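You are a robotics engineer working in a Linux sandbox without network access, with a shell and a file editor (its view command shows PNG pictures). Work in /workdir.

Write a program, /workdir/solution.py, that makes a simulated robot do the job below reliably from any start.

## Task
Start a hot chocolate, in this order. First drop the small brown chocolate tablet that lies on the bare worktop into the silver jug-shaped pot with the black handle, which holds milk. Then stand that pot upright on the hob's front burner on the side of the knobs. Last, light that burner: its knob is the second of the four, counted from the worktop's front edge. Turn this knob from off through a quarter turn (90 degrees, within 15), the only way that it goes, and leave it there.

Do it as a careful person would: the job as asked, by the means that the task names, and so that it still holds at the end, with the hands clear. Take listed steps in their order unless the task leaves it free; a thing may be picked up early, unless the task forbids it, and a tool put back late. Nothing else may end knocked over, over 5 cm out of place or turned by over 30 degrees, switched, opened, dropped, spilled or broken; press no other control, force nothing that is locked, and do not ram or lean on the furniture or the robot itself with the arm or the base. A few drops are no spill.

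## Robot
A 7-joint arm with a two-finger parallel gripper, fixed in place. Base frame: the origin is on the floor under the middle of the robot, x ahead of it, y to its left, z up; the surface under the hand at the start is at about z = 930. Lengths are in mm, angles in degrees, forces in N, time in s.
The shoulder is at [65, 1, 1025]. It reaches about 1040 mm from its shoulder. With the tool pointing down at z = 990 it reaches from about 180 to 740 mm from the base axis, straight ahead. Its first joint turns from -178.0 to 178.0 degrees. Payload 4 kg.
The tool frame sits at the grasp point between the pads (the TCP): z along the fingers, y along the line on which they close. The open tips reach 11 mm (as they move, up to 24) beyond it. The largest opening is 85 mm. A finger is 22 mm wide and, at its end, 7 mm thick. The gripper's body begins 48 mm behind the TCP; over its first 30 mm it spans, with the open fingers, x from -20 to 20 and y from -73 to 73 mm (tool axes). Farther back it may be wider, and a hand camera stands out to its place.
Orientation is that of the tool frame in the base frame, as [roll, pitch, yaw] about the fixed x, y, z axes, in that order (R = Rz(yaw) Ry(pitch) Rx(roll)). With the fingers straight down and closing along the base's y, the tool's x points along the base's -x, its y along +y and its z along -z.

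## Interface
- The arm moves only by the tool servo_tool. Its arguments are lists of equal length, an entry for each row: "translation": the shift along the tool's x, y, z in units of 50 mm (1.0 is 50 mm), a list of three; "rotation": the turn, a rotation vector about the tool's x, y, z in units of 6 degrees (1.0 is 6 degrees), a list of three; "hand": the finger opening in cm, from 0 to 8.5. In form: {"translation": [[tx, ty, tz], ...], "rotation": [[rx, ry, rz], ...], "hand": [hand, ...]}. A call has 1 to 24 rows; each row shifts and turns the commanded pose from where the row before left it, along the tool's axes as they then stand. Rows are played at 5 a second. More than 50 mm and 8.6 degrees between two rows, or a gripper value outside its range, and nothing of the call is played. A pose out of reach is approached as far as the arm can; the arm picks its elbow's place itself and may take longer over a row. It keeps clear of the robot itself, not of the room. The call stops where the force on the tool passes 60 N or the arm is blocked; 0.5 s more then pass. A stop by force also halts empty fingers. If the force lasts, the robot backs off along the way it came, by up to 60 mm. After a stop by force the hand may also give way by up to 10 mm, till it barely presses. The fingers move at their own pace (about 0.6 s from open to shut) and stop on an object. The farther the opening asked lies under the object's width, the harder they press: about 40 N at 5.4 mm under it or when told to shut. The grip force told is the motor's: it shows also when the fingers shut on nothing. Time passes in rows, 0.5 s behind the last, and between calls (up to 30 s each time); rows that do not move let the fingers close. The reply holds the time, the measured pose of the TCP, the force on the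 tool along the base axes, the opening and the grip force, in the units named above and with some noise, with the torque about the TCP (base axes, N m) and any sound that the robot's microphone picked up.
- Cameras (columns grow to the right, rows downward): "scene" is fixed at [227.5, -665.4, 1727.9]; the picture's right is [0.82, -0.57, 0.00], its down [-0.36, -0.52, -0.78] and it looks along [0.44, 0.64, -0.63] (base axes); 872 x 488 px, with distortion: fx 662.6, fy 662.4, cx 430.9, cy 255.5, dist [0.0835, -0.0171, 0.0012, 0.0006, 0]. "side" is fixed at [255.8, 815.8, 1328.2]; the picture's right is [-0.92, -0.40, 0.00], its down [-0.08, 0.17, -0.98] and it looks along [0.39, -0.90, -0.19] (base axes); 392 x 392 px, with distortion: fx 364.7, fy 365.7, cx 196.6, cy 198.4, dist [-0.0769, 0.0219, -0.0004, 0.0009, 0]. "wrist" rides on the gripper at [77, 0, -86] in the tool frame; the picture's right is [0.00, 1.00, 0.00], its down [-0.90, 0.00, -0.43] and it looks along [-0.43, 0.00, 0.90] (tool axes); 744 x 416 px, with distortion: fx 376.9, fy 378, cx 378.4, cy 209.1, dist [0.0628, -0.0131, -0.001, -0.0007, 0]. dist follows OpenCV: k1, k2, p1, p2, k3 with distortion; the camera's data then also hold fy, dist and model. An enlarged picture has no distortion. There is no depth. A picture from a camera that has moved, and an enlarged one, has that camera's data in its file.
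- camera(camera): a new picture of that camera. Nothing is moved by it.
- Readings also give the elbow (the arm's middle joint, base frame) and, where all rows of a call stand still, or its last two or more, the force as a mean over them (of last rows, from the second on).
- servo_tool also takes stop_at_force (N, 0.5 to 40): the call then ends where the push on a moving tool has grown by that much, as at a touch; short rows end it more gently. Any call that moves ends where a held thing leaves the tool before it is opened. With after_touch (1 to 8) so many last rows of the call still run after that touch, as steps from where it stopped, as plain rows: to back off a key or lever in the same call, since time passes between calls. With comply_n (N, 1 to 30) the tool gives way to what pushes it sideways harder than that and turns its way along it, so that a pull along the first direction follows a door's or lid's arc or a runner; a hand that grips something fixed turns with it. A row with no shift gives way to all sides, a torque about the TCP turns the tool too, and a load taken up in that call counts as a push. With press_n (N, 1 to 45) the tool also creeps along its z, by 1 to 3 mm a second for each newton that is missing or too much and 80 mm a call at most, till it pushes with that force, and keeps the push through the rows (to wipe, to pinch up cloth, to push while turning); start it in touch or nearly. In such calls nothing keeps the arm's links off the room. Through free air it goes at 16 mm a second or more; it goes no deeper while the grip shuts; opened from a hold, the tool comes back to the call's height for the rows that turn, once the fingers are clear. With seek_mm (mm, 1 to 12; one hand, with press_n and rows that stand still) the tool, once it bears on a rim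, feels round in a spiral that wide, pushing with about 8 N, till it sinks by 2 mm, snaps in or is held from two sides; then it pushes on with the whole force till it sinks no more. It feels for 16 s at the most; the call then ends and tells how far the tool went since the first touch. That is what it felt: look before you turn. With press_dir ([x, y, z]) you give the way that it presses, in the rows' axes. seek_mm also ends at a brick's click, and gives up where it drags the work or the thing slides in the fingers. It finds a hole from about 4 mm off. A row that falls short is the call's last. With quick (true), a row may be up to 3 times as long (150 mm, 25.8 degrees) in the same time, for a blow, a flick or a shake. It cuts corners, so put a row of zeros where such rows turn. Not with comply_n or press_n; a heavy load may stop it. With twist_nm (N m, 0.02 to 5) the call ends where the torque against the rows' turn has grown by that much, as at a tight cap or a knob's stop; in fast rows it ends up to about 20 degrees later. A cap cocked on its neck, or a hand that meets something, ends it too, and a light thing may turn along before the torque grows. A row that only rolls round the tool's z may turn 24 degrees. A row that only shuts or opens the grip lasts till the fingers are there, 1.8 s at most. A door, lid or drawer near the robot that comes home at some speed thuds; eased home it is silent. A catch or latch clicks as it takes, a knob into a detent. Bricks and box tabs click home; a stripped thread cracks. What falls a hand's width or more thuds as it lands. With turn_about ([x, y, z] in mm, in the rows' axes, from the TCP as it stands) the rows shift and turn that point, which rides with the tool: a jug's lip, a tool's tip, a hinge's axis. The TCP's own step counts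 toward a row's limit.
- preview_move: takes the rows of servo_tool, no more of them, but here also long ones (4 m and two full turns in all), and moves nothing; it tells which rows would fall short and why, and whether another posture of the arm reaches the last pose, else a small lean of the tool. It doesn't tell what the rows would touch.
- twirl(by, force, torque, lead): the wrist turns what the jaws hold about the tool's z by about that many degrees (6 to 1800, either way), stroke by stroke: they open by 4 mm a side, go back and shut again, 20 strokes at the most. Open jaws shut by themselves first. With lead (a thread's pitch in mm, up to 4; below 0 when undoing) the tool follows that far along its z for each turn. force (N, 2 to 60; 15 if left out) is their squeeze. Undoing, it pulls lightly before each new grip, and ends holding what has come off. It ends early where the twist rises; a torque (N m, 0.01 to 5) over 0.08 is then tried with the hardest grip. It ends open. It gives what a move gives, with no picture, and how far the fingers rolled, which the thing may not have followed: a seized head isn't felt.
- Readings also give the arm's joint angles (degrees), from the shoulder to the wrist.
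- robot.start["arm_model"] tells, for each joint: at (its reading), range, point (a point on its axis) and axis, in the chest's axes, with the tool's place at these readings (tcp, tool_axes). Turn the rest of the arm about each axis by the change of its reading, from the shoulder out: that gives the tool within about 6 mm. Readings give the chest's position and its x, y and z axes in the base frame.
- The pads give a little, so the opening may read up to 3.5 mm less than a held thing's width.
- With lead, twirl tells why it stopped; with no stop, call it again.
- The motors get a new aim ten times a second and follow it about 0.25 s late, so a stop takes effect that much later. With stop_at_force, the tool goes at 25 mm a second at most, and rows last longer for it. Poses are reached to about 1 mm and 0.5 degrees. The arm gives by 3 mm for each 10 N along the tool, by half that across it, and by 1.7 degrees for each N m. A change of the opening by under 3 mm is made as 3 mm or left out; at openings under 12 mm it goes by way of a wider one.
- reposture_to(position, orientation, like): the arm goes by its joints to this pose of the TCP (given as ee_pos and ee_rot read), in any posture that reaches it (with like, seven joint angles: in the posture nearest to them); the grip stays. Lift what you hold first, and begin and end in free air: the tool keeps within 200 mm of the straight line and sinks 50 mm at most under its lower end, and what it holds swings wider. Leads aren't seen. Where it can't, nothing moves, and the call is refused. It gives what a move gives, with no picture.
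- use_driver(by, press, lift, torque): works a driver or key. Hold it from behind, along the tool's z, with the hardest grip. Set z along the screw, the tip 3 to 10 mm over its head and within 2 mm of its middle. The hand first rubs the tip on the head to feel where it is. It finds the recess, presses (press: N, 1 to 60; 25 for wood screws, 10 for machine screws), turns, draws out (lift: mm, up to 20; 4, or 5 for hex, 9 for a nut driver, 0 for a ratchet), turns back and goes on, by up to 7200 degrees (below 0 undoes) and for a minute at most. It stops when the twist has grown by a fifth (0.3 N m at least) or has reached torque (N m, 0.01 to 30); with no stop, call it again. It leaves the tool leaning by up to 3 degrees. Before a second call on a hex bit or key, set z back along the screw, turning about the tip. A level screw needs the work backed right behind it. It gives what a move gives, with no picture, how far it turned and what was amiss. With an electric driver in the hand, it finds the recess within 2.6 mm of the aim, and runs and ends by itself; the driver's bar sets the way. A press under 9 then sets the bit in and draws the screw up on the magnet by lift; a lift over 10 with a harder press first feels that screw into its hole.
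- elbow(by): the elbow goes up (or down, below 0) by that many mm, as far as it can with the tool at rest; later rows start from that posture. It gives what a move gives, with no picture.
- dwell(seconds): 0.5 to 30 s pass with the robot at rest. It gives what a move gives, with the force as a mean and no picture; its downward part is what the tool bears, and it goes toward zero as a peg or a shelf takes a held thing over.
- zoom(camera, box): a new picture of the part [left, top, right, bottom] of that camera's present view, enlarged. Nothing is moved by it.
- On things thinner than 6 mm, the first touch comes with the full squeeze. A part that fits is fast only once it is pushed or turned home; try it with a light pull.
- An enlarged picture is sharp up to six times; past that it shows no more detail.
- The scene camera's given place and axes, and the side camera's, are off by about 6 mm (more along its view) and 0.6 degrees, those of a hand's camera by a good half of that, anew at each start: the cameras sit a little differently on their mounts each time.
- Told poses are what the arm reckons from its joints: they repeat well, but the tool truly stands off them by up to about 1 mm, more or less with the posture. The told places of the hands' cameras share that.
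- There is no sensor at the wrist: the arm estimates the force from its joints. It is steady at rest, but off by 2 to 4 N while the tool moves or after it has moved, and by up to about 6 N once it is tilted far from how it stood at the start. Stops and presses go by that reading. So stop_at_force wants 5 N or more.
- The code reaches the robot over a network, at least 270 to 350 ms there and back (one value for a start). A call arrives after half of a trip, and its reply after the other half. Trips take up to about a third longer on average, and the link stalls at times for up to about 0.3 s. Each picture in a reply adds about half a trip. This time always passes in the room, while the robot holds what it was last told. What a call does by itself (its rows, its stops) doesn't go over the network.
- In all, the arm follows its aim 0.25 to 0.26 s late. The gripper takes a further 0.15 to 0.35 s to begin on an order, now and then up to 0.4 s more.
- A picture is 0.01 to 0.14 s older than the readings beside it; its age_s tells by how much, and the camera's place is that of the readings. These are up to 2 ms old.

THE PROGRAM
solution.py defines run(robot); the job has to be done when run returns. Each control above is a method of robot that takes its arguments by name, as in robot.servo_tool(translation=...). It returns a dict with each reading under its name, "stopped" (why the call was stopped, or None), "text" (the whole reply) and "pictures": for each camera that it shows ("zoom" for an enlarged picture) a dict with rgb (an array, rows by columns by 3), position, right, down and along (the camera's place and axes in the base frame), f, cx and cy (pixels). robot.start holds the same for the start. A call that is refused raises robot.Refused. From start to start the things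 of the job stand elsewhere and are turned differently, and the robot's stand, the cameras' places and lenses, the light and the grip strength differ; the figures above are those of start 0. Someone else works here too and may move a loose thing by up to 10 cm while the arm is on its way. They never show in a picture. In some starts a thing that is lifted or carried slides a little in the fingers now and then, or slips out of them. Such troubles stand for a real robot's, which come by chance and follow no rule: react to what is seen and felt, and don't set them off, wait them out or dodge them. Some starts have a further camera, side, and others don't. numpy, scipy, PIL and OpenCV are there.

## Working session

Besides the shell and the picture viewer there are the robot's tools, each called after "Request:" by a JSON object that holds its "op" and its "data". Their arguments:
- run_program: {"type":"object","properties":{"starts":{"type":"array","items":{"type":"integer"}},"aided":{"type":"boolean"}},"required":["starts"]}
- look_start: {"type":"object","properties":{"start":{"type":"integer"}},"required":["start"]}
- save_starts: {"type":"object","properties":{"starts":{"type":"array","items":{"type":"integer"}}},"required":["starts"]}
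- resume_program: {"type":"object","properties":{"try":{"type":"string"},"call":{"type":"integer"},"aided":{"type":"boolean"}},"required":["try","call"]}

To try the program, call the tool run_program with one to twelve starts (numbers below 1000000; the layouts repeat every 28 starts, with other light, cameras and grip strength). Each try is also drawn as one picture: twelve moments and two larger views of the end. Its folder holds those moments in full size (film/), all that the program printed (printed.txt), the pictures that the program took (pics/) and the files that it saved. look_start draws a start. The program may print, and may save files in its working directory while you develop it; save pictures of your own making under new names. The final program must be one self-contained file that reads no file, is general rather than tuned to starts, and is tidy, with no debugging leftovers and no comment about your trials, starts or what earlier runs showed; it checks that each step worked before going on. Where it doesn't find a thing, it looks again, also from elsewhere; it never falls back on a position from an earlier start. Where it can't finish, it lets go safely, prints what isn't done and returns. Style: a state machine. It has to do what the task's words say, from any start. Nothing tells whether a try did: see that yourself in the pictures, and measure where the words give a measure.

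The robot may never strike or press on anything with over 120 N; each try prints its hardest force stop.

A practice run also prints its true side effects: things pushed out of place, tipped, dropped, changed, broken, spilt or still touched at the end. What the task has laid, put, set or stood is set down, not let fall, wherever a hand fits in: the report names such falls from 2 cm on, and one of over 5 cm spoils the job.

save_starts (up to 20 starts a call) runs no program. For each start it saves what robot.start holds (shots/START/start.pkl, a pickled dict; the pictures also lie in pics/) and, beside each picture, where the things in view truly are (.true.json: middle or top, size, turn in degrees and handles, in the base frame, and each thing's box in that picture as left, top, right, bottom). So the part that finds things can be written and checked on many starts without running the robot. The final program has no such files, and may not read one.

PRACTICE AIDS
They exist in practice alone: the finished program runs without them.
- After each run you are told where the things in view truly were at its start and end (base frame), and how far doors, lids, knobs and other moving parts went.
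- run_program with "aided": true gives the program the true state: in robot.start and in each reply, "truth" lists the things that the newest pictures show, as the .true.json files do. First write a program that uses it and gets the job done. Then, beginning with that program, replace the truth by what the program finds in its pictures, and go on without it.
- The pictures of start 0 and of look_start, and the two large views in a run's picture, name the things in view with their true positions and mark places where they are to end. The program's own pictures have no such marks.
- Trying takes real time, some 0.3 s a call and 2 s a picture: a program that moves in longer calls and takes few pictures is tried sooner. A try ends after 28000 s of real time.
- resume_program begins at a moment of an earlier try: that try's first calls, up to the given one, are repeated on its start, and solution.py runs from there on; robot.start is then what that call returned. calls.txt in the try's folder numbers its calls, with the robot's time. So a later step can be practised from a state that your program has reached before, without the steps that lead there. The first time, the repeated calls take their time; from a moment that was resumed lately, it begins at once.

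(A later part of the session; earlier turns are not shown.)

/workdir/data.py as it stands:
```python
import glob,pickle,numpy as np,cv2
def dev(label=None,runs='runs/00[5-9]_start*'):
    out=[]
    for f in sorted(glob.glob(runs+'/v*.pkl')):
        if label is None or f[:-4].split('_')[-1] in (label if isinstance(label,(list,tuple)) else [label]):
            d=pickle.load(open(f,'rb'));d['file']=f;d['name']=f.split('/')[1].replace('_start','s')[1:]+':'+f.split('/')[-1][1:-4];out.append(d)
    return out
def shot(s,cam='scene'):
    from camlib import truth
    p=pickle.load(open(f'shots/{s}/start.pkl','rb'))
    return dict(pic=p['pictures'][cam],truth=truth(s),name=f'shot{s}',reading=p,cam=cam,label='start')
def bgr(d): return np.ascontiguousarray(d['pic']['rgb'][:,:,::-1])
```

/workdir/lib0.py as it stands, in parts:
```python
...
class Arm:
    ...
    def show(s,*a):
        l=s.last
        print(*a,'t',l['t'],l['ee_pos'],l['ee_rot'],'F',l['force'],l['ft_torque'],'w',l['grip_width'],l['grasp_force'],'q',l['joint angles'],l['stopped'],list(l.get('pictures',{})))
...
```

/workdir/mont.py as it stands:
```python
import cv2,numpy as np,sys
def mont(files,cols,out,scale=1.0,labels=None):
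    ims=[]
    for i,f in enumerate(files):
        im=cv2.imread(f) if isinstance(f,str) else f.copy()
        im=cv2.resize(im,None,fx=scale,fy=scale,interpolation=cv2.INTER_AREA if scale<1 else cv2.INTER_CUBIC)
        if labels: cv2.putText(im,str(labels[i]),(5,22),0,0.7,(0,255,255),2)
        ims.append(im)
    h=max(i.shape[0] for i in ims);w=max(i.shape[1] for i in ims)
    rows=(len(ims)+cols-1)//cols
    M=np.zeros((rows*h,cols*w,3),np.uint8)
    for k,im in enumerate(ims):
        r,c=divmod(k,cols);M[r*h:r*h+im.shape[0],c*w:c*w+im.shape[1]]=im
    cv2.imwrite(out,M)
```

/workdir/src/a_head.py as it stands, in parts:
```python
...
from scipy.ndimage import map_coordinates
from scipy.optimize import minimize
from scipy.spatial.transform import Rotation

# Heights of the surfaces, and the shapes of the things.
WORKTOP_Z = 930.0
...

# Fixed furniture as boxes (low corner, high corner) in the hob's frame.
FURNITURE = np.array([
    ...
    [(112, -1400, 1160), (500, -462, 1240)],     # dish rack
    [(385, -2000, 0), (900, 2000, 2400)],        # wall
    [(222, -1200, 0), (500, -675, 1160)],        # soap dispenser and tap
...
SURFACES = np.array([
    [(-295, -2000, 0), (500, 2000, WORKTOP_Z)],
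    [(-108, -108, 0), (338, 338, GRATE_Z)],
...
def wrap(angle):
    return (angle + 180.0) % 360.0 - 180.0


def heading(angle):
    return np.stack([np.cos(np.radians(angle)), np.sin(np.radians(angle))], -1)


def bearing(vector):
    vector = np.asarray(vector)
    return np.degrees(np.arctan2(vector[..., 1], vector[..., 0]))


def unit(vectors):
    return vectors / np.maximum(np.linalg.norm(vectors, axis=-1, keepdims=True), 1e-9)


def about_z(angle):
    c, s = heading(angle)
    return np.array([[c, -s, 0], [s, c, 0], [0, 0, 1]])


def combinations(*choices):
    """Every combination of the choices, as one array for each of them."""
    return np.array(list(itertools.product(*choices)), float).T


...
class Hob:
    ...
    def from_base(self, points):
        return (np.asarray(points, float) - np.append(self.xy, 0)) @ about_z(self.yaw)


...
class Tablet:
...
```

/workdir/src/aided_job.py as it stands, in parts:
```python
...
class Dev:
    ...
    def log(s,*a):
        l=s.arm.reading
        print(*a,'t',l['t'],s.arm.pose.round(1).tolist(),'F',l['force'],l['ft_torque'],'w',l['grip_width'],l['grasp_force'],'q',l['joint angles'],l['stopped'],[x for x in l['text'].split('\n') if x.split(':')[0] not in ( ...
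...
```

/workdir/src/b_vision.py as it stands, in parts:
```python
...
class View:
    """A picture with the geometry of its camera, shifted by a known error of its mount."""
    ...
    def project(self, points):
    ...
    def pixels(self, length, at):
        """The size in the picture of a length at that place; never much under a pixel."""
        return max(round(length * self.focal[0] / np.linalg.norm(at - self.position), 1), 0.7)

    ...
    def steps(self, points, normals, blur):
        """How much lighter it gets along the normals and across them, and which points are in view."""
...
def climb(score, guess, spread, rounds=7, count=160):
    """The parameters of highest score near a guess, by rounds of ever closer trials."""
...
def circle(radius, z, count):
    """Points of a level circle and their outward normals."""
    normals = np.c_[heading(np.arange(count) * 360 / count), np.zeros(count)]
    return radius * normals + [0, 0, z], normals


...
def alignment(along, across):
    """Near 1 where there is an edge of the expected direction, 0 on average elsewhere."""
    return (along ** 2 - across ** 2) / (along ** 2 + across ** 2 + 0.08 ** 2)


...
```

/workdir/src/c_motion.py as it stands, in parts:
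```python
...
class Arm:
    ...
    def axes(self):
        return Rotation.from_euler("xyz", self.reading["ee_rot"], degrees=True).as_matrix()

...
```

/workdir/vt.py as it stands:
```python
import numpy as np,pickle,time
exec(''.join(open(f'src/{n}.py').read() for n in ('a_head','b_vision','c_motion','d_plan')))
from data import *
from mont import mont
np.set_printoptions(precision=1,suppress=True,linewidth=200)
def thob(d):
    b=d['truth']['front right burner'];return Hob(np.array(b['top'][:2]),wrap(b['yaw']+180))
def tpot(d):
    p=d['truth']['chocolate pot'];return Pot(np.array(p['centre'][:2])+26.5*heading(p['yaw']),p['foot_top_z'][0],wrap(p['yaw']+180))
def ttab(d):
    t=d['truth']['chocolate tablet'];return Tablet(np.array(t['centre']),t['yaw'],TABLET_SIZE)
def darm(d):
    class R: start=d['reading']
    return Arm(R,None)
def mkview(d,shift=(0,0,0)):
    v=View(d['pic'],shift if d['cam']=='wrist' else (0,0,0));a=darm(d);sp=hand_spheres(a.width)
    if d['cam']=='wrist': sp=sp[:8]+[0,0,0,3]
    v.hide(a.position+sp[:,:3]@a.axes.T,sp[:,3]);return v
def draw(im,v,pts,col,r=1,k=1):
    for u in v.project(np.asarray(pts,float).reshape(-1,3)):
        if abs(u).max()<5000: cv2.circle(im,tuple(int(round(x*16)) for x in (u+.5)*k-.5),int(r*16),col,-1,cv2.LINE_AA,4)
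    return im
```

View /workdir/v/m.png

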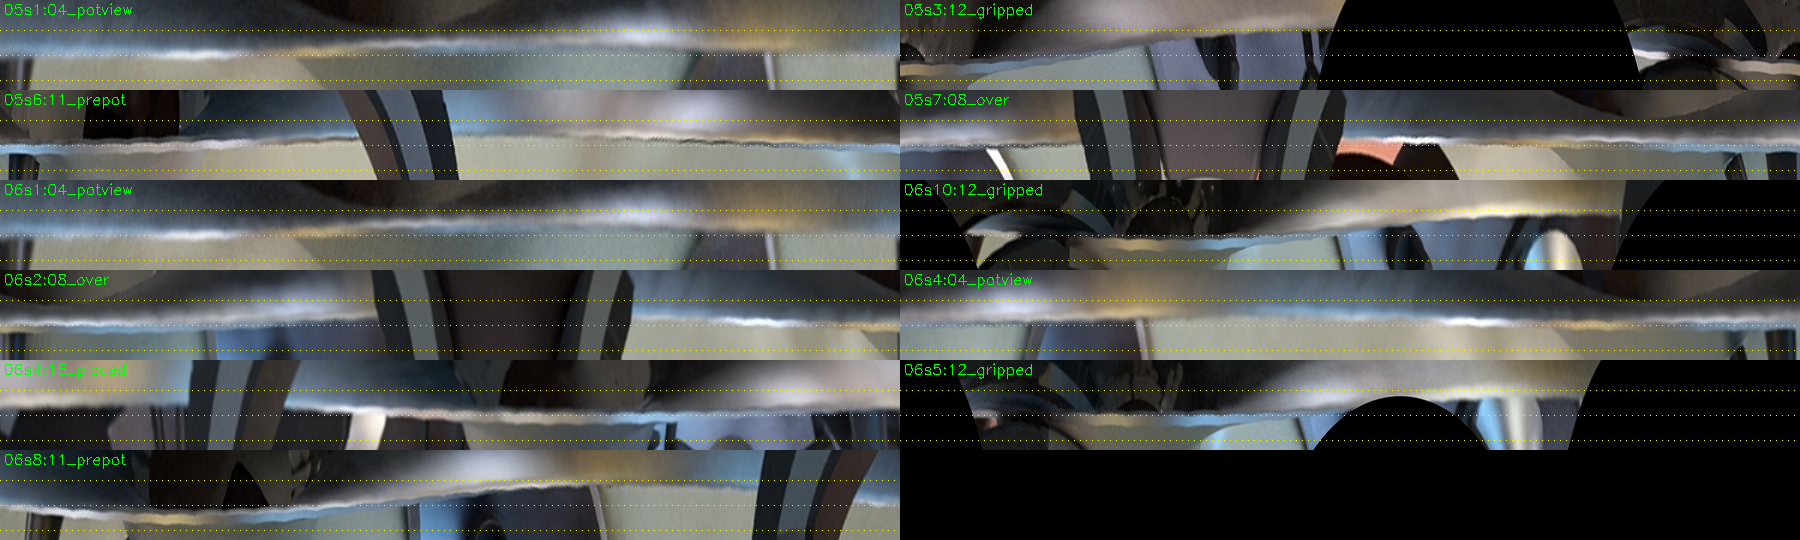

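```bash
cd /workdir && cat > t9.py <<'E'
from vt import *
E=pickle.load(open('shift.pkl','rb'))
S={}
for d in dev(['potview','over','prepot','dropped','in']): S.setdefault(d['name'].split(':')[0],[]).append(d)
for k,D in S.items():
    if len(D)<4: continue
    V=[mkview(d,E[k]) for d in D];T=tpot(D[0]);ring,n=circle(1,0,120)
    def sc(X,b):
        tot=0
        for v in V:
            al,ac,se=v.steps(X[:,None,:3]+ring*X[:,3,None,None],n,v.pixels(b,T.mouth));tot=tot+(alignment(al,ac)+.5*np.tanh(abs(al)/.6)).sum(1)/se.sum(1).clip(60)
        return tot/len(V)
    x=climb(lambda X:sc(X,1.2),np.r_[T.mouth,54],[3,3,3,1],10);x2=climb(lambda X:sc(X,.5),x,[1,1,1,.7],10)
    f=lambda x:np.r_[(x[:2]-T.xy)@about_z(T.handle)[:2,:2],x[2]-930,x[3]]
    print(k,f(x),f(x2),sc(x2[None],.5).round(2)[0],[d['truth']['chocolate pot']['centre'][:2]==D[0]['truth']['chocolate pot']['centre'][:2] for d in D])
E
python t9.py
```

```text
05s3 [  5.   -1.4 155.8  53. ] [  4.6  -1.1 154.6  52.7] 0.95 [True, True, True, True, True]
05s6 [  3.4  -0.2 163.7  52.4] [  3.   -0.1 164.1  52.9] 0.98 [True, True, True, True, True]
05s7 [  2.8  -0.7 165.7  52.1] [  2.6  -0.6 165.6  52.7] 1.0 [True, True, True, True, True]
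06s10 [  4.    0.2 158.7  52.9] [  5.   -0.4 158.6  54.3] 0.98 [True, True, True, True, True]
06s2 [  2.9  -1.7 160.5  52.7] [  3.   -1.8 160.9  52.8] 0.95 [True, True, True, True, True]
06s4 [  2.3  -2.  165.   51.6] [  1.9  -1.2 164.6  52.4] 1.01 [True, True, True, True, True]
06s5 [  4.5   0.1 158.5  52.9] [  4.2   0.9 162.9  53.2] 0.98 [True, True, True, True, True]
06s8 [  4.6  -0.5 157.8  53.9] [  4.6  -0.  160.2  54. ] 1.01 [True, True, True, True, True]
```

```bash
cd /workdir && cat > t9.py <<'E'
from vt import *
E=pickle.load(open('shift.pkl','rb'))
S={}
for d in dev(['potview','over','prepot','dropped','in']): S.setdefault(d['name'].split(':')[0],[]).append(d)
out=[]
for k,D in S.items():
    if len(D)<4: continue
    V=[mkview(d,E[k]) for d in D];T=tpot(D[0]);ring,n=circle(1,0,120);c=ring[:,:2]@heading(T.handle);s_=ring[:,:2]@heading(T.handle+90)
    def pts(X):
        P=X[:,None,:3]+ring*X[:,3,None,None];P[...,2]+=X[:,4:5]*c+X[:,5:6]*s_;return P
    def sc(X,b):
        tot=0
        for v in V:
            al,ac,se=v.steps(pts(X),n,v.pixels(b,T.mouth));tot=tot+(alignment(al,ac)+.5*np.tanh(abs(al)/.6)).sum(1)/se.sum(1).clip(60)
        return tot/len(V)
    x=climb(lambda X:sc(X,1.2),np.r_[T.mouth,53,0,0],[3,3,3,1,3,3],14,300);x2=climb(lambda X:sc(X,.5),x,[1,1,1,.7,1,1],14,300)
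    f=lambda x:np.r_[(x[:2]-T.xy)@about_z(T.handle)[:2,:2],x[2]-930,x[3:]]
    print(k,f(x),f(x2),sc(x2[None],.5).round(2)[0])
for s in (1,16,26,27,17,4):
    d=shot(s,'side') if 'side' in pickle.load(open(f'shots/{s}/start.pkl','rb'))['pictures'] else shot(s)
    v=View(d['pic']);T=tpot(d);u=v.project(T.mouth-[0,0,70]).astype(int);im=cv2.copyMakeBorder(bgr(d),100,100,100,100,0)
    out.append(cv2.resize(im[u[1]+40:u[1]+160,u[0]+40:u[0]+160],None,fx=2.6,fy=2.6,interpolation=cv2.INTER_CUBIC))
mont(out,6,'v/m.png')
E
python t9.py
```

```text
05s3 [  4.4  -1.5 156.7  52.8   4.1  -4. ] [  4.9  -0.9 158.6  52.9   4.5  -2.8] 1.03
05s6 [  2.4   0.9 158.3  52.8   2.5   4.7] [  2.7   0.9 158.7  52.9   2.6   4.1] 1.01
05s7 [  2.3   0.6 158.4  52.5  -6.9  -0.4] [  2.4   0.2 159.9  52.8  -6.2  -0.9] 1.02
06s10 [  3.9   0.5 156.9  52.5   2.8   3.6] [  4.    0.2 158.5  53.2   3.    2.5] 1.01
06s2 [  3.7  -0.2 162.   51.8   2.7  -3.7] [  3.8  -0.4 162.   52.    2.5  -3.8] 1.04
06s4 [  1.4  -0.9 159.8  51.8  -5.5  -0.3] [  1.4  -1.8 160.5  51.8  -3.2  -3.1] 1.04
06s5 [  4.2   0.3 160.4  52.    4.6  -3.5] [  4.1   0.6 161.9  52.5   3.4  -2.3] 1.0
06s8 [  2.8   0.1 160.8  53.1  -2.2  -3.4] [  2.9   0.  161.8  53.3  -1.2  -2.8] 1.05
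```

```bash
cd /workdir && cat > t9.py <<'E'
from vt import *
E=pickle.load(open('shift.pkl','rb'))
S={}
for d in dev(['potview','over','prepot','dropped','in']): S.setdefault(d['name'].split(':')[0],[]).append(d)
out=[]
for k,D in S.items():
    if len(D)<4: continue
    V=[mkview(d,E[k]) for d in D];T=tpot(D[0]);ring,n=circle(1,0,120)
    def sc(X,b):
        tot=0
        for v in V:
            al,ac,se=v.steps(X[:,None,:3]+ring*X[:,3,None,None],n,v.pixels(b,T.mouth));tot=tot+(np.tanh(al/.4)).sum(1)/se.sum(1).clip(60)
            al,ac,se=v.steps(X[:,None,:3]+ring*X[:,4,None,None],n,v.pixels(b,T.mouth));tot=tot+(np.tanh(abs(al)/.3)).sum(1)/se.sum(1).clip(60)
        return tot/len(V)
    x=climb(lambda X:sc(np.c_[X,X[:,3]+2.3],.8),np.r_[T.mouth-[0,0,4],52.5],[3,3,3,1],14,300);x2=climb(lambda X:sc(X,.4),np.r_[x,x[3]+2.3],[1,1,1,.5,.5],14,300)
    f=lambda x:np.r_[(x[:2]-T.xy)@about_z(T.handle)[:2,:2],x[2]-930,x[3:]]
    print(k,f(x),f(x2),sc(x2[None],.5).round(2)[0])
    if k in('05s3','06s4'):
      for d,v in list(zip(D,V))[2:5]:
        im=cv2.resize(bgr(d),None,fx=1.27,fy=1.27,interpolation=cv2.INTER_CUBIC);draw(im,v,x2[:3]+circle(x2[3],0,40)[0],(0,255,0),1,1.27);draw(im,v,x2[:3]+circle(x2[4],0,40)[0],(0,0,255),1,1.27);out.append(im[:,100:740])
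mont(out,3,'v/m.png')
E
python t9.py
```

```text
05s3 [  3.9  -1.5 154.9  51.6] [  4.5   0.4 157.   51.7  51.8] 1.2
05s6 [  4.3  -0.  161.   51.7] [  2.6   0.4 162.5  53.2  53.3] 1.26
05s7 [  1.8  -2.  164.3  50.8] [  2.6  -0.9 166.1  52.4  52.5] 1.22
06s10 [  5.2  -0.6 157.   52.3] [  3.6   0.1 161.2  53.5  53.5] 1.28
06s2 [  3.4  -1.4 157.1  51.6] [  2.9  -1.3 162.   52.9  53. ] 1.23
06s4 [  1.2  -0.9 161.2  51. ] [  2.   -1.7 165.3  52.1  52. ] 1.29
06s5 [  5.5   0.1 157.3  51.9] [  4.3   0.7 162.3  53.3  53.3] 1.26
06s8 [  5.    0.2 157.1  52.8] [  4.4  -0.  160.3  54.2  54.1] 1.33
```

View /workdir/v/m.png

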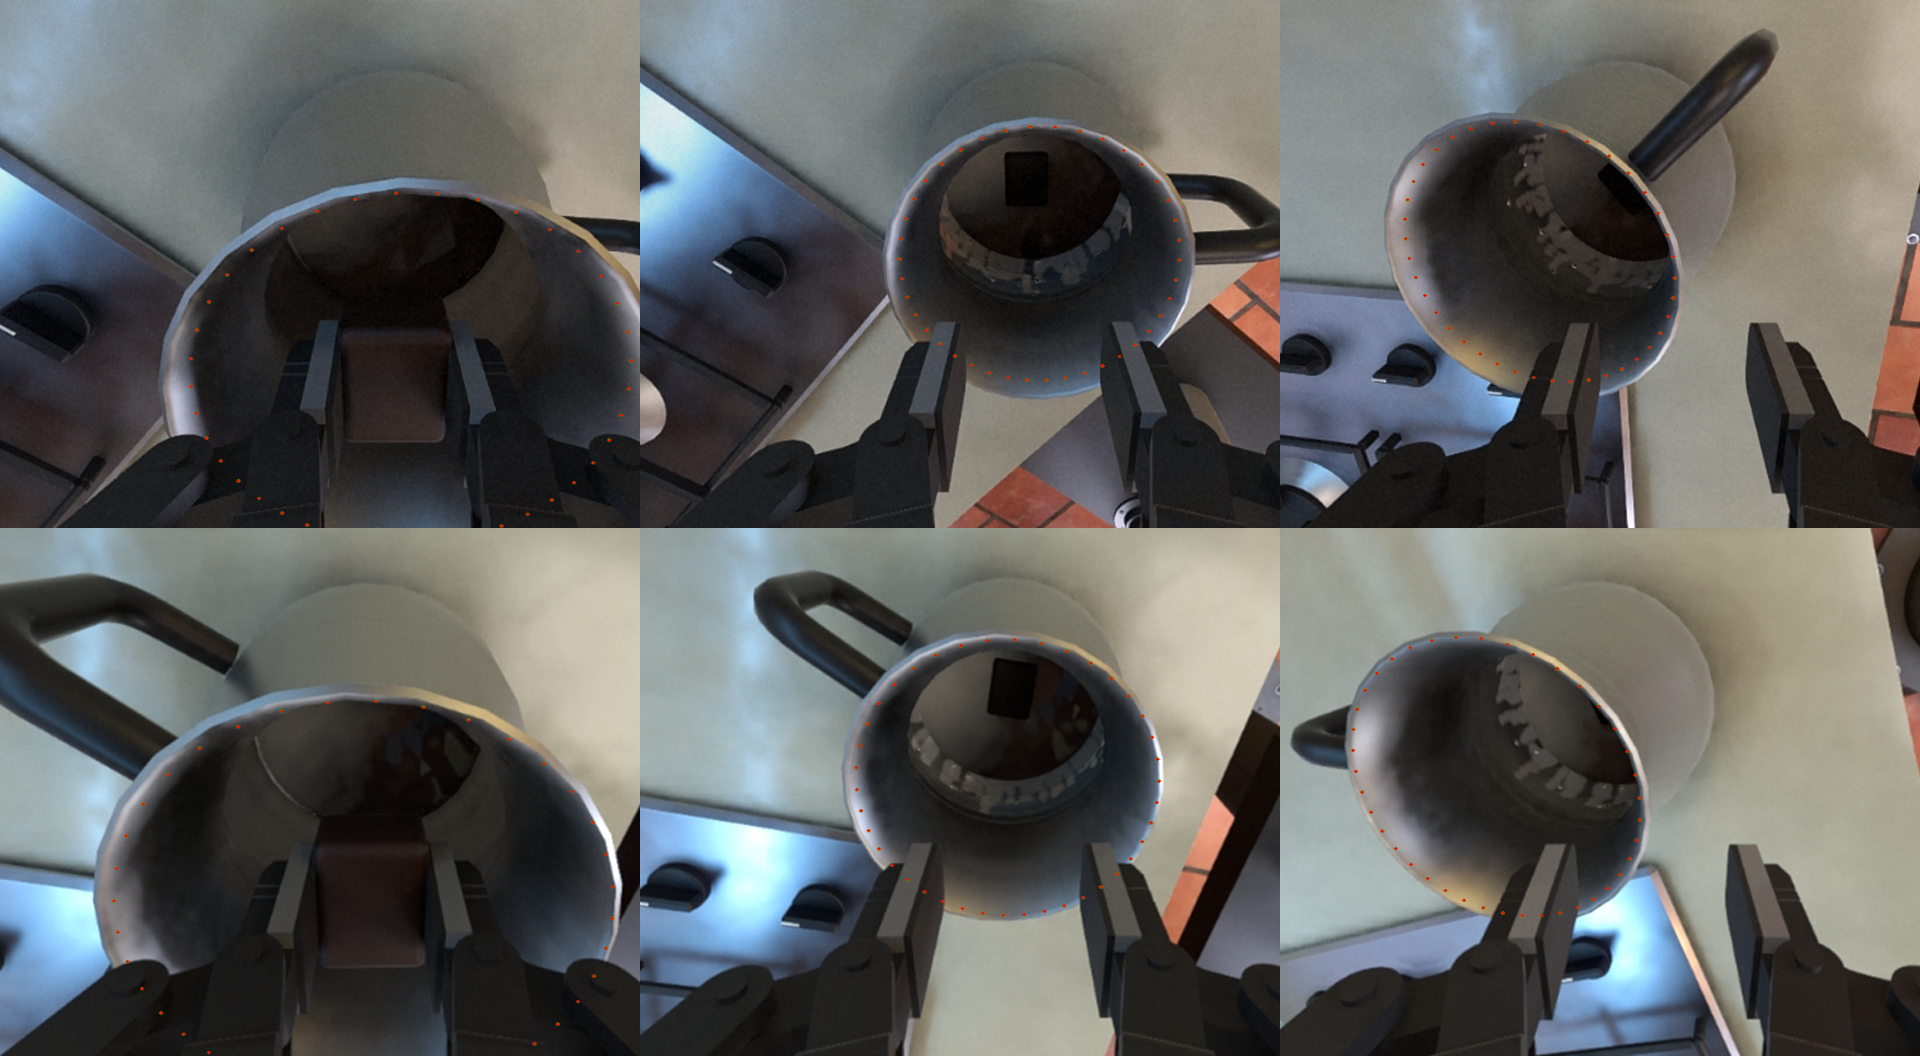

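```bash
cd /workdir && cat > src/b_vision.py <<'E'


# ---------------------------------------------------------------- pictures

MAP_STEP = 3.0
MAP = np.dstack(np.meshgrid(np.arange(-150, 1100, MAP_STEP), np.arange(-1100, 1100, MAP_STEP)))


class View:
    """A picture with the geometry of its camera, shifted by the known error of its mount."""

    def __init__(self, picture, shift=(0, 0, 0)):
        self.rgb = np.asarray(picture["rgb"], np.float32)
        self.axes = np.array([picture["right"], picture["down"], picture["along"]], float)
        self.position = np.array(picture["position"], float) + np.asarray(shift) @ self.axes
        self.focal = np.array([picture["f"], picture.get("fy", picture["f"])], float)
        self.centre = np.array([picture["cx"], picture["cy"]], float)
        self.dist = np.array(picture.get("dist", np.zeros(5)), float)
        self.shade = np.log(self.rgb.mean(2) + 12)
        self.clear = np.ones(self.shade.shape, np.float32)
        self.gradients = {}

    def project(self, points):
        local = (points - self.position) @ self.axes.T
        x, y = np.moveaxis(np.clip(local[..., :2] / np.maximum(local[..., 2:], 1e-3), -3, 3), -1, 0)
        k1, k2, p1, p2, k3 = self.dist
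        r2 = np.minimum(x * x + y * y, 2.0)
        gain = 1 + r2 * (k1 + r2 * (k2 + r2 * k3))
        bent = np.stack([x * gain + 2 * p1 * x * y + p2 * (r2 + 2 * x * x),
                         y * gain + 2 * p2 * x * y + p1 * (r2 + 2 * y * y)], -1)
        return bent * self.focal + self.centre

    def pixels(self, length, at):
        """The size in the picture of a length at that place, but never much under a pixel."""
        return max(round(length * self.focal[0] / np.linalg.norm(at - self.position), 1), 0.7)

    def hide(self, centres, radii):
        """Leave out the parts of the picture that these spheres cover."""
        depths = (centres - self.position) @ self.axes[2]
        for pixel, radius, depth in zip(self.project(centres), radii, depths):
            if depth > radius:
                cv2.circle(self.clear, tuple(int(v) for v in pixel), int(self.focal[0] * radius / depth), 0, -1)

    @staticmethod
    def sample(image, pixels):
        return map_coordinates(image, np.moveaxis(pixels[..., ::-1], -1, 0), order=1)

    def from_above(self, image, z):
        """The image laid out on the map as if all that it shows were at height z, and what is in view."""
        pixels = self.project(np.dstack([MAP, np.full(MAP.shape[:2], z)])).astype(np.float32)
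        laid = cv2.remap(image, pixels, None, cv2.INTER_LINEAR, borderMode=cv2.BORDER_REPLICATE)
        return laid, cv2.remap(self.clear, pixels, None, cv2.INTER_LINEAR) > 0.99

    def steps(self, points, tangents, blur):
        """How much lighter it gets out of a clockwise outline and along it, and which points are in view."""
        if blur not in self.gradients:
            smooth = cv2.GaussianBlur(self.shade, (0, 0), blur) * 2.5 * np.hypot(blur, 0.8)
            self.gradients[blur] = np.gradient(smooth)[::-1]
        pixels = self.project(points)
        tx, ty = np.moveaxis(unit(self.project(points + 0.1 * tangents) - pixels), -1, 0)
        seen = self.sample(self.clear, pixels) > 0.99
        gx, gy = (self.sample(image, pixels) * seen for image in self.gradients[blur])
        return gx * ty - gy * tx, gx * tx + gy * ty, seen


def climb(score, guess, spread, rounds=7, count=160):
    """The parameters of highest score near a guess, by rounds of ever closer trials."""
    best, spread = np.array(guess, float), np.array(spread, float)
    for draws in np.random.default_rng(0).standard_normal((rounds, count, len(best))):
        trials = best + spread * draws
        trials[0] = best
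        elite = trials[np.argsort(-score(trials))[:10]]
        best, spread = elite[0], 0.3 * spread + 0.6 * np.sqrt(np.mean((elite - elite[0]) ** 2, axis=0))
    return best


def turned(points, yaws):
    """The points (n, 3) turned about z by each of the yaws (h), as an array (h, n, 3)."""
    c, s = heading(yaws).T[:, :, None]
    x, y, z = np.asarray(points, float).T
    return np.stack([c * x - s * y, s * x + c * y, z + 0 * c], -1)


def circle(radius, z, count):
    """Points of a level circle and their clockwise tangents."""
    angles = np.arange(count) * 360 / count
    return np.c_[radius * heading(angles), np.full(count, z)], np.c_[heading(angles - 90), np.zeros(count)]


def rod_outline(view, points, ways, radius):
    """Both edges of round rods as the camera sees them, and their clockwise tangents."""
    side = radius * unit(np.cross(ways, points - view.position))
    return np.concatenate([points + side, points - side], -2), np.concatenate([ways, -ways], -2)


def darkness(shade, width):
    """On the map, how much darker than their surroundings the things narrower than that width are."""
    return cv2.morphologyEx(shade, cv2.MORPH_BLACKHAT, np.ones((int(width / MAP_STEP) | 1,) * 2, np.uint8))


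def correlate(image, offsets, weights):
    """At each place of the map, the weighted sum of the image at these offsets from it."""
    cells = np.round(offsets[:, :2] / MAP_STEP).astype(int)
    half = np.abs(cells).max()
    kernel = np.zeros((2 * half + 1, 2 * half + 1), np.float32)
    np.add.at(kernel, (cells[:, 1] + half, cells[:, 0] + half), weights)
    return cv2.filter2D(image.astype(np.float32), -1, kernel, borderType=cv2.BORDER_CONSTANT)


def peaks(score, count, apart):
    """The map's cells of highest positive score, at least that far apart."""
    score, found = score.copy(), []
    while len(found) < count and score.max() > 0:
        found.append(np.unravel_index(np.argmax(score), score.shape))
        score[np.linalg.norm(MAP - MAP[found[-1]], axis=-1) < apart] = 0
    return found


def worktop_map(hob, margin):
    """The places of the map that are on the worktop, at least that far from the hob's plate."""
    x, y, _ = np.moveaxis(hob.from_base(np.dstack([MAP, np.zeros(MAP.shape[:2])])), -1, 0)
    (left, low), (right, high) = HOB_PLATE + [[-margin], [margin]]
    return (x > WORKTOP_FRONT) & (x < WALL_X) & ~((x > left) & (x < right) & (y > low) & (y < high))


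# ---------------------------------------------------------------- finding the hob and its knob

HOB_PIVOT = np.array([50.0, -125.0, 0.0])


def grate_rods():
    """Points along the grate's rods, taken from the hob's pivot, and the rods' directions."""
    points, ways = [], []
    for burner, angle in itertools.product(BURNERS, (0, 90, 180, 270)):
        out, along = heading(angle), heading(angle + 90)
        for offset in (-75, -50, -25, 25, 50, 75):
            points.append([*(burner + GRATE_HALF * out + offset * along), GRATE_FRAME_Z])
            ways.append([*along, 0])
        for offset in (58, 74, 90):
            points.append([*(burner + offset * out), GRATE_ARM_Z])
            ways.append([*out, 0])
    return np.array(points) - HOB_PIVOT, np.array(ways)


def hob_evidence(view, trials, blur):
    """For each trial (x, y, z of the pivot, yaw), how well the outlines of dark rods and knobs show."""
    at, yaw = trials[:, None, :3], trials[:, 3]
    rods, ways = grate_rods()
    points, tangents = rod_outline(view, at + turned(rods, yaw), turned(ways, yaw), ROD_RADIUS)
    disc, round_disc = circle(KNOB_RADIUS, KNOB_EDGE_Z, 16)
    discs = np.vstack([disc + [*knob, 0] - HOB_PIVOT for knob in KNOBS])
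    points = np.hstack([points, at + turned(discs, yaw)])
    tangents = np.hstack([tangents, turned(np.tile(round_disc, (len(KNOBS), 1)), yaw)])
    return np.tanh(view.steps(points, tangents, blur)[0] / 0.7).sum(1)


def fit_hob(view, guess, spread):
    """The pivot's place and the yaw as they appear in this view, followed by the evidence for them."""
    wide = view.pixels(3.0, guess[:3] + [0, 0, GRATE_Z])
    for blur, span in ((wide, spread), (1.0, 1.5)):
        guess = climb(lambda trials: hob_evidence(view, trials, blur), guess[:4], span * np.array([1, 1, 0.7, 0.15]))
    return np.append(guess, hob_evidence(view, guess[None], 1.0))


def hob_fits(view):
    """Fits at the places where the view looks most like a grate with a row of knobs."""
    shade, seen = view.from_above(view.shade, GRATE_FRAME_Z)
    thin = cv2.GaussianBlur(np.tanh(darkness(shade, 22) / 0.4) * seen, (0, 0), 1.2)
    thin -= cv2.GaussianBlur(thin, (0, 0), 6)
    blobs = cv2.GaussianBlur(np.tanh(darkness(shade, 70) / 0.8) * seen, (0, 0), 3)
    blobs -= cv2.GaussianBlur(blobs, (0, 0), 10)
    yaws = np.arange(-90, 91, 3.0)
    models = zip(turned(grate_rods()[0], yaws), turned([(*knob, 0) - HOB_PIVOT for knob in KNOBS], yaws))
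    scores = np.array([correlate(thin, rods, 1) + correlate(blobs, knobs, 8) for rods, knobs in models])
    best_yaws = yaws[scores.argmax(0)]
    return [fit_hob(view, np.r_[MAP[cell], 0, best_yaws[cell]], 4.0) for cell in peaks(scores.max(0), 6, 40)]


def hob_at(pivot_xy, yaw):
    return Hob(pivot_xy - (about_z(yaw) @ HOB_PIVOT)[:2], yaw)


def find_hob(view):
    """The hob anywhere in the view, or None."""
    best = max(hob_fits(view), key=lambda fit: fit[4], default=np.zeros(5))
    view.dbg=best #DEV
    return hob_at(best[:2], best[3]) if best[4] > 55 else None


def measure_hob(first, second):
    """The hob and the error of the hand camera's mount, from two views from opposite sides; or None."""
    pairs = [np.array([fit, fit_hob(second, fit, 6.0)]) for fit in hob_fits(first)]
    best = max(pairs, key=lambda pair: pair[:, 4].sum(), default=np.zeros((2, 5)))
    design = np.vstack([np.c_[np.eye(3)[:, :2], -view.axes.T] for view in (first, second)])
    solution = np.linalg.lstsq(design, best[:, :3].ravel(), rcond=None)[0]
    first.dbg=best,best[:, :3].ravel()-design@solution #DEV
    if best[:, 4].min() < 45 or np.linalg.norm(solution[2:]) > 20 or abs(best[0, 3] - best[1, 3]) > 2:
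        return None
    return hob_at(solution[:2], best[:, 3].mean()), solution[2:]


def knob_evidence(view, trials, blur):
    """For each trial (x, y, bearing of the mark), how well the dark disc and the white mark show."""
    at, angle = np.c_[trials[:, :2], np.zeros(len(trials))][:, None], trials[:, 2]
    disc, round_disc = circle(KNOB_RADIUS, KNOB_EDGE_Z, 36)
    mark = np.linspace((KNOB_MARK[0], 0, KNOB_TOP_Z), (KNOB_MARK[1], 0, KNOB_TOP_Z), 8)
    edges = rod_outline(view, at + turned(mark, angle), turned([(1, 0, 0)] * len(mark), angle), 1.3)
    return (np.tanh(view.steps(at + disc, round_disc, blur)[0] / 0.7).mean(1),
            np.tanh(-view.steps(*edges, blur)[0] / 0.9).mean(1))


def find_knob(view, xy):
    """The place of the knob that is expected near xy and the bearing of its mark, or None."""
    at = np.append(xy, KNOB_TOP_Z)
    wide, fine = view.pixels(1.5, at), view.pixels(0.5, at)
    best = climb(lambda trials: knob_evidence(view, trials, wide)[0], np.append(xy, 0), (2.5, 2.5, 0))
    around = np.c_[np.tile(best[:2], (120, 1)), np.arange(0, 360, 3)]
    best = around[knob_evidence(view, around, wide)[1].argmax()]
    best = climb(lambda trials: sum(knob_evidence(view, trials, fine)), best, (0.8, 0.8, 4))
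    disc, mark = knob_evidence(view, best[None], fine)
    view.dbg=disc[0],mark[0] #DEV
    return (best[:2], best[2]) if disc[0] > 0.2 and mark[0] > 0.35 else None


# ---------------------------------------------------------------- finding the pot

def rim_evidence(view, mouths, blur):
    """For each place of the pot's mouth, how much of a rim shows round it."""
    ring, tangents = circle(RIM_RADIUS, 0, 72)
    out, along, seen = view.steps(mouths[:, None] + ring, tangents, blur)
    aligned = (out ** 2 - along ** 2) / (out ** 2 + along ** 2 + 0.08 ** 2)
    return np.sum(aligned + 0.5 * np.tanh(np.abs(out) / 0.6), axis=1) / np.maximum(seen.sum(1), 0.55 * len(ring))


def fit_rim(view, mouth, spread):
    """The middle of the rim near a guess, and the evidence for it."""
    for blur, span in ((view.pixels(2.0, mouth), spread), (view.pixels(1.1, mouth), np.minimum(spread, 1.5))):
        mouth = climb(lambda trials: rim_evidence(view, trials, blur), mouth, span)
    return mouth, rim_evidence(view, mouth[None], blur)[0]


def find_rim(view, foot, allowed):
    """The place of a pot that stands at that height in the allowed part of the map, or None."""
    shade, seen = view.from_above(cv2.GaussianBlur(view.shade, (0, 0), 1.0), foot + POT_HEIGHT)
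    gy, gx = np.gradient(cv2.GaussianBlur(shade, (0, 0), 0.6))
    weight = seen / (gx ** 2 + gy ** 2 + 0.03 ** 2)
    ring = circle(RIM_RADIUS, 0, 120)[0]
    cosine, sine = heading(2 * bearing(ring)).T
    score = correlate((gx ** 2 - gy ** 2) * weight, ring, cosine) + correlate(2 * gx * gy * weight, ring, sine)
    fits = [fit_rim(view, np.append(MAP[cell], foot + POT_HEIGHT), (3, 3, 0))
            for cell in peaks(score * allowed, 5, 12)]
    mouth, evidence = max(fits, key=lambda fit: fit[1], default=(None, 0))
    view.dbg=sorted(fits,key=lambda f:-f[1]) #DEV
    return mouth[:2] if evidence > 0.75 else None


def behind_pot(view, points, xy, foot):
    """Which of the points the pot's body hides."""
    path = points[..., None, :] + unit(view.position - points)[..., None, :] * np.arange(6, 260, 8)[:, None]
    radius = np.interp(path[..., 2] - foot, POT_PROFILE[:, 1], POT_PROFILE[:, 0], left=0, right=0)
    return np.any(np.linalg.norm(path[..., :2] - xy, axis=-1) < radius, axis=-1)


def find_handle(view, xy, foot):
    """The bearing at which a black handle shows clearly on the pot, or None."""
    knots = np.c_[POT_HANDLE[:, 0], np.zeros(len(POT_HANDLE)), POT_HANDLE[:, 1]]
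    model = np.vstack([np.linspace(a, b, 3, endpoint=False) for a, b in zip(knots, knots[1:])])
    angles = np.arange(-180, 180, 1.5)
    middles = turned(model, angles) + np.append(xy, foot)
    outline = rod_outline(view, middles, turned(np.gradient(model, axis=0), angles), HANDLE_RADIUS)
    out = view.steps(*outline, view.pixels(2.0, np.append(xy, foot + 120)))[0]
    both_edges = np.minimum(*np.split(np.tanh(out / 0.5), 2, axis=1))
    evidence = np.sum(np.maximum(both_edges, -0.1) * ~behind_pot(view, middles, xy, foot), axis=1)
    best=evidence.argmax();view.dbg2=angles[best],evidence[best],evidence[np.abs(wrap(angles-angles[best]))>20].max() #DEV
    return angles[evidence.argmax()] if evidence.max() > 7.5 else None


# ---------------------------------------------------------------- finding the tablet

def box_evidence(view, trials, size, floor, blur):
    """For each trial (x, y, yaw), how well the outline of a dark box that lies on the floor shows."""
    points, ways, faces = [], [], []
    for axis, one, other, share in combinations(range(3), (1, -1), (1, -1), (-0.8, -0.27, 0.27, 0.8)).T:
        way, first, second = np.roll(np.eye(3), -int(axis), axis=0) * [[1], [one], [other]]
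        points.append((share * way + first + second) * (np.array(size) / 2 - TABLET_ROUNDING))
        ways.append(way * one * other)
        faces.append((first, second))
    yaw = trials[:, 2]
    points = turned(points, yaw) + np.c_[trials[:, :2], np.full(len(yaw), floor + size[2] / 2)][:, None]
    sight = points - view.position
    first, second = (np.sum(turned(normals, yaw) * sight, -1) < 0 for normals in zip(*faces))
    tangents = turned(ways, yaw) * np.where(second, 1, -1)[..., None]
    out = view.steps(points + TABLET_ROUNDING * unit(np.cross(tangents, sight)), tangents, blur)[0]
    on_outline = first != second
    return np.sum(np.tanh(out / 0.6) * on_outline, axis=1) / on_outline.sum(1)


def fit_tablet(view, xy, floor):
    """The tablet near xy, lying on whichever face fits best, and the evidence for it."""
    at = np.append(xy, floor)
    wide, fine = view.pixels(2.0, at), view.pixels(0.7, at)
    fits = []
    for size, bonus in zip(TABLET_SIZES, (0.05, 0, 0)):
        best = climb(lambda trials: box_evidence(view, trials, size, floor, wide), np.append(xy, 0), (3, 3, 70), 5, 300)
        best = climb(lambda trials: box_evidence(view, trials, size, floor, fine), best, (1, 1, 5), 5)
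        evidence = box_evidence(view, best[None], size, floor, fine)[0] + bonus
        fits.append((Tablet(np.append(best[:2], floor + size[2] / 2), best[2], size), evidence))
    return max(fits, key=lambda fit: fit[1])


def brown_on_grey(view, at):
    """Whether the thing at that place is dark brown and lies on something light and colourless."""
    inner, outer = (view.project(at + circle(radius, 0, 24)[0]) for radius in (6, 42))
    thing, ground = (np.median([view.sample(view.rgb[..., c], pixels) for c in range(3)], axis=1) + 6
                     for pixels in (inner, outer))
    red, green, _ = np.log(thing / ground)
    view.dbg3=red-green,green,np.log(ground[0]/ground[1]) #DEV
    return red - green > 0.06 and green < -0.5 and ground[0] < 1.25 * ground[1]


def find_tablet(view, allowed):
    """The tablet in the allowed part of the map, or None."""
    shade, seen = view.from_above(view.shade, WORKTOP_Z + 10)
    dark = np.tanh(darkness(shade, 75) / 0.7) * seen
    score = cv2.GaussianBlur(dark, (0, 0), 3) - 1.2 * cv2.GaussianBlur(dark, (0, 0), 9) - 0.15
    places = [np.append(MAP[cell], WORKTOP_Z + 10) for cell in peaks(score * allowed, 10, 30)]
    view.dbg=[(p,brown_on_grey(view,p),view.dbg3,fit_tablet(view,p[:2],WORKTOP_Z)) for p in places] if DEBUG else [] #DEV
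    fits = [fit_tablet(view, at[:2], WORKTOP_Z) for at in places if brown_on_grey(view, at)]
    tablet, evidence = max(fits, key=lambda fit: fit[1], default=(None, 0))
    return tablet if evidence > 0.55 else None
DEBUG=False #DEV
E
python - <<'E'
s=open('/workdir/src/a_head.py').read()
a=s.index('# Heights of the surfaces');b=s.index('# Fixed furniture')
s=s[:a]+'''# The worktop and the hob, in the hob's frame.
WORKTOP_Z, WORKTOP_FRONT, WALL_X = 930.0, -295.0, 385.0
HOB_PLATE = np.array([(-115.0, -250.0), (350.0, 350.0)])
BURNERS = [(0, 0), (230, 0), (0, 230), (230, 230)]
GRATE_Z, GRATE_HALF, GRATE_FRAME_Z, GRATE_ARM_Z, ROD_RADIUS = 980.0, 104.0, 962.4, 972.2, 4.6
KNOBS = [(-35, -190), (65, -190), (165, -190), (265, -190)]
TARGET_KNOB = KNOBS[1]
KNOB_RADIUS, KNOB_EDGE_Z, KNOB_DISC_Z, KNOB_TOP_Z, KNOB_MARK = 20.8, 945.3, 950.0, 967.0, (6.5, 17.5)
QUARTER_TURN = 90.0

# The loose things; the pot's outlines are lists of (radius, height).
POT_HEIGHT, RIM_RADIUS, RIM_FLARE, HANDLE_RADIUS = 162.5, 53.6, 11.0, 6.5
POT_PROFILE = np.array([(54, 0), (63, 35), (60, 75), (46.5, 120), (55, POT_HEIGHT)])
POT_HANDLE = np.array([(59, 141), (75, 139), (90, 135), (102, 124), (103, 105),
                       (103, 85), (102, 66), (92, 54), (75, 50)])
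TABLET_SIZES = [(36.0, 28.0, 20.0), (36.0, 20.0, 28.0), (28.0, 20.0, 36.0)]
TABLET_ROUNDING = 2.5

'''+s[b:]
s=s.replace("[(385, -2000, 0), (900, 2000, 2400)],        # wall","[(WALL_X, -2000, 0), (900, 2000, 2400)],     # wall").replace("[(-295, -2000, 0), (500","[(WORKTOP_FRONT, -2000, 0), (500")
s=s.replace("from scipy.optimize import minimize\n","")
open('/workdir/src/a_head.py','w').write(s)
s=open('/workdir/vt.py').read()
s=s.replace("+26.5*heading","+23.3*heading").replace("TABLET_SIZE)","TABLET_SIZES[0])").replace("from data import *","from data import *\nfrom scipy.optimize import minimize")
s=s.replace("    v.hide(a.position+sp[:,:3]@a.axes.T,sp[:,3]);return v","    if d['label'] in('over','in','tabheld'): sp=np.r_[sp,[[0,0,14,24]]]\n    v.hide(a.position+sp[:,:3]@a.axes.T,sp[:,3]);return v")
open('/workdir/vt.py','w').write(s)
s=open('/workdir/plantest.py').read()
s=s.replace("+26.5*heading","+23.3*heading").replace("TABLET_SIZE)","TABLET_SIZES[0])");open('/workdir/plantest.py','w').write(s)
E
cat > t10.py <<'E'
from vt import *
E=pickle.load(open('shift.pkl','rb'))
D=dev(['potview','over','prepot','dropped']);V=[(mkview(d,E[d['name'].split(':')[0]]),tpot(d)) for d in D]
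def sc(x):
    K=x[:-1].reshape(-1,2);knots=np.c_[K[:,0],0*K[:,0],K[:,1]];model=np.vstack([np.linspace(a,b,3,endpoint=False) for a,b in zip(knots,knots[1:])]);tot=0
    for (v,T),hid in zip(V,HID):
        ang=T.handle+np.array([-1.5,0,1.5]);m=turned(model,ang)+np.append(T.xy,T.foot);o=v.steps(*rod_outline(v,m,turned(np.gradient(model,axis=0),ang),x[-1]),v.pixels(1.5,T.mouth))[0]
        tot+=(np.minimum(*np.split(np.tanh(o/.5),2,1))*~hid).sum(1).max()
    return tot/len(V)-0.02*((K-POT_HANDLE)**2).sum()/10
knots=np.c_[POT_HANDLE[:,0],0*POT_HANDLE[:,0],POT_HANDLE[:,1]];model=np.vstack([np.linspace(a,b,3,endpoint=False) for a,b in zip(knots,knots[1:])])
HID=[behind_pot(v,turned(model,np.array([T.handle]))[0]+np.append(T.xy,T.foot),T.xy,T.foot) for v,T in V]
x=np.r_[POT_HANDLE.ravel(),6.5].astype(float);print(sc(x));r=minimize(lambda x:-sc(x),x,method='L-BFGS-B',options=dict(eps=.2,maxiter=25));print(-r.fun,r.x)
E
python t10.py
```

```text
7.013531774924754
8.594519941599984 [ 60.1 141.1  75.2 139.4  89.1 137.   99.1 123.8 104.6 104.4 105.9  84.5 103.6  65.7  92.7  54.1  75.7  50.2   6.6]
```

```bash
cd /workdir && python - <<'E'
s=open('src/a_head.py').read()
s=s.replace('''[(59, 141), (75, 139), (90, 135), (102, 124), (103, 105),
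                       (103, 85), (102, 66), (92, 54), (75, 50)]''','''[(60, 141), (75, 139.5), (89, 137), (99, 124), (104.5, 104),
                       (106, 85), (103.5, 66), (93, 54), (76, 50)]''')
open('src/a_head.py','w').write(s)
E
cat > t6.py <<'E'
from vt import *
from multiprocessing import Pool
import sys
cv2.setNumThreads(1)
E=pickle.load(open('shift.pkl','rb'))
D=[shot(s) for s in range(40)] if sys.argv[1]=='shots' else dev(sys.argv[1].split(','))
def one(i):
    d=D[i];v=mkview(d,E.get(d['name'].split(':')[0],(0,0,0)));T=tpot(d);h=thob(d)
    allowed=worktop_map(h,0) if T.foot<950 else ~worktop_map(h,0)
    xy=find_rim(v,T.foot,allowed);best=v.dbg[0];other=[f[1] for f in v.dbg if np.linalg.norm(f[0][:2]-T.xy)>45]
    a=find_handle(v,best[0][:2],T.foot)
    return d['name'],np.round(best[0][:2]-T.xy).astype(int),round(best[1],2),round(max(other,default=0),2),'h',round(wrap(v.dbg2[0]-T.handle)),round(v.dbg2[1]),round(v.dbg2[2])
with Pool() as p: R=p.map(one,range(len(D)))
R=[' '.join(map(str,a)).ljust(48) for a in R]
for i in range(0,len(R),3): print(*R[i:i+3])
E
python t6.py shots; python t6.py home,potview,over,prepot,placed
```

```text
shot0 [ 8 11] 1.15 0.69 h 0 5 1                  shot1 [13 15] 1.17 0.71 h -1 19 2                shot2 [-10  -4] 1.13 0.74 h 176 2 0             
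shot3 [5 0] 1.29 0.72 h -1 11 2                  shot4 [-11   5] 1.28 0.86 h 2 22 1               shot5 [5 1] 1.24 0.67 h -3 21 2                 
shot6 [-8 -1] 1.27 0.8 h 0 5 1                   shot7 [-6  0] 1.27 0.85 h 2 20 1                 shot8 [-2 -3] 1.23 0.7 h 0 19 3                 
shot9 [ 1 -4] 1.17 0.67 h 1 8 1                  shot10 [4 3] 1.07 0.78 h -2 22 3                 shot11 [0 7] 1.16 0.62 h -2 22 2                
shot12 [-5 -3] 1.17 0.74 h -2 6 1                shot13 [ 107 -287] 1.0 1.0 h -106 0 0            shot14 [11  0] 1.13 0.78 h 2 22 2               
shot15 [16 -3] 1.11 0.72 h 1 9 1                 shot16 [4 2] 1.23 0.64 h 2 22 2                  shot17 [-2 -6] 1.16 0.82 h 0 20 3               
shot18 [-1  5] 1.23 0.76 h 0 20 1                shot19 [ 8 -6] 1.09 0.77 h -20 3 2               shot20 [-1  4] 1.05 0.67 h 0 20 2               
shot21 [-7 17] 1.3 0.91 h 2 17 1                 shot22 [-1 -6] 1.02 0.73 h 0 14 2                shot23 [-4  0] 1.24 0.79 h -1 11 5              
shot24 [-3 18] 1.14 0.61 h 0 13 1                shot25 [-9  2] 1.2 0.71 h 1 17 2                 shot26 [-4 -7] 1.22 0.7 h 3 22 3                
shot27 [ 0 -6] 1.17 0.79 h 1 22 4                shot28 [  6 -11] 1.22 0.63 h 22 3 2              shot29 [ 1 15] 1.12 0.73 h -1 22 1              
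shot30 [6 1] 1.3 0.79 h 0 11 4                   shot31 [ 2 -5] 1.13 0.8 h 4 21 1                 shot32 [-10   3] 1.29 0.58 h 1 22 1             
shot33 [-7 -8] 1.25 0.61 h -2 22 3               shot34 [ 5 -2] 1.18 0.79 h -48 3 2               shot35 [1 4] 1.19 0.4 h 2 14 6                  
shot36 [-1 -2] 1.14 0.69 h -2 15 3               shot37 [15  1] 1.17 0.76 h -2 23 3               shot38 [-20  11] 1.2 0.64 h -2 23 5             
shot39 [-2 -6] 1.08 0.71 h -2 22 4              
05s1:01_home [12 15] 1.16 0.65 h -1 18 2         05s1:04_potview [-1  3] 1.14 0 h -2 3 0          05s3:01_home [5 0] 1.31 0.76 h -1 11 2          
05s3:04_potview [0 0] 1.21 0 h 0 20 2            05s3:08_over [-2  0] 1.22 0.48 h 0 19 2          05s3:11_prepot [0 0] 0.98 0.4 h 0 15 2          
05s3:16_placed [1 0] 1.31 1.25 h 40 6 3          05s6:01_home [-8 -1] 1.26 0.74 h 0 4 1           05s6:04_potview [0 1] 1.2 0.76 h -2 3 1         
05s6:08_over [-1  1] 1.17 0.44 h 1 19 1          05s6:11_prepot [ 0 -2] 0.99 0.59 h 0 7 1         05s6:16_placed [ 2 -2] 1.09 0 h 1 4 2           
05s7:01_home [-6  0] 1.25 0.85 h 2 20 1          05s7:04_potview [-1  0] 1.2 0 h 0 18 4           05s7:08_over [-2  1] 1.27 0.57 h 0 17 2         
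05s7:11_prepot [ 3 -1] 1.03 0.46 h 27 3 3        05s7:16_placed [2 1] 1.28 1.0 h -112 3 3         06s1:01_home [12 15] 1.16 0.62 h -1 18 2        
06s1:04_potview [-1  3] 1.14 0 h -2 3 0          06s10:01_home [4 1] 1.09 0.74 h -3 22 3          06s10:04_potview [0 0] 1.14 0 h 0 5 3           
06s10:08_over [-2  0] 1.21 0.55 h 21 1 0         06s10:11_prepot [0 1] 1.09 0.37 h -2 12 3        06s10:16_placed [2 1] 1.33 1.21 h -134 5 3      
06s11:01_home [0 7] 1.15 0.75 h -2 21 2          06s11:04_potview [-3 -1] 1.17 0 h 0 2 1          06s2:01_home [-10  -4] 1.11 0.74 h 176 2 1      
06s2:04_potview [-1  1] 1.18 0 h 128 4 3         06s2:08_over [0 2] 1.2 0 h 5 3 3                 06s2:11_prepot [ 0 -2] 1.06 0.34 h 4 2 1        
06s2:16_placed [ 2 -1] 1.14 0 h 42 2 2           06s4:01_home [-11   5] 1.28 0.87 h 2 22 1        06s4:04_potview [0 2] 1.19 0 h 0 20 1           
06s4:08_over [-1  2] 1.23 0 h 0 19 1             06s4:11_prepot [1 1] 1.09 0.38 h -2 5 1          06s4:16_placed [2 1] 1.29 1.26 h -29 4 3        
06s5:01_home [5 1] 1.24 0.53 h -2 21 2           06s5:04_potview [0 0] 1.13 0 h -2 4 3            06s5:08_over [-2  0] 1.2 0.37 h -122 0 0        
06s5:11_prepot [0 1] 1.11 0.41 h -2 10 2         06s5:16_placed [3 1] 1.27 1.05 h -172 4 3        06s8:01_home [-3 -4] 1.22 0.71 h 0 19 4         
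06s8:04_potview [0 0] 1.18 0 h 0 15 2            06s8:08_over [ 0 -1] 1.2 0.64 h -36 2 1          06s8:11_prepot [1 0] 1.19 0 h 0 10 3            
06s8:16_placed [ 2 -1] 1.29 1.09 h 138 4 3       06s9:01_home [ 1 -4] 1.17 0.72 h 1 8 1           06s9:04_potview [1 0] 1.17 0 h 1 17 0           
```

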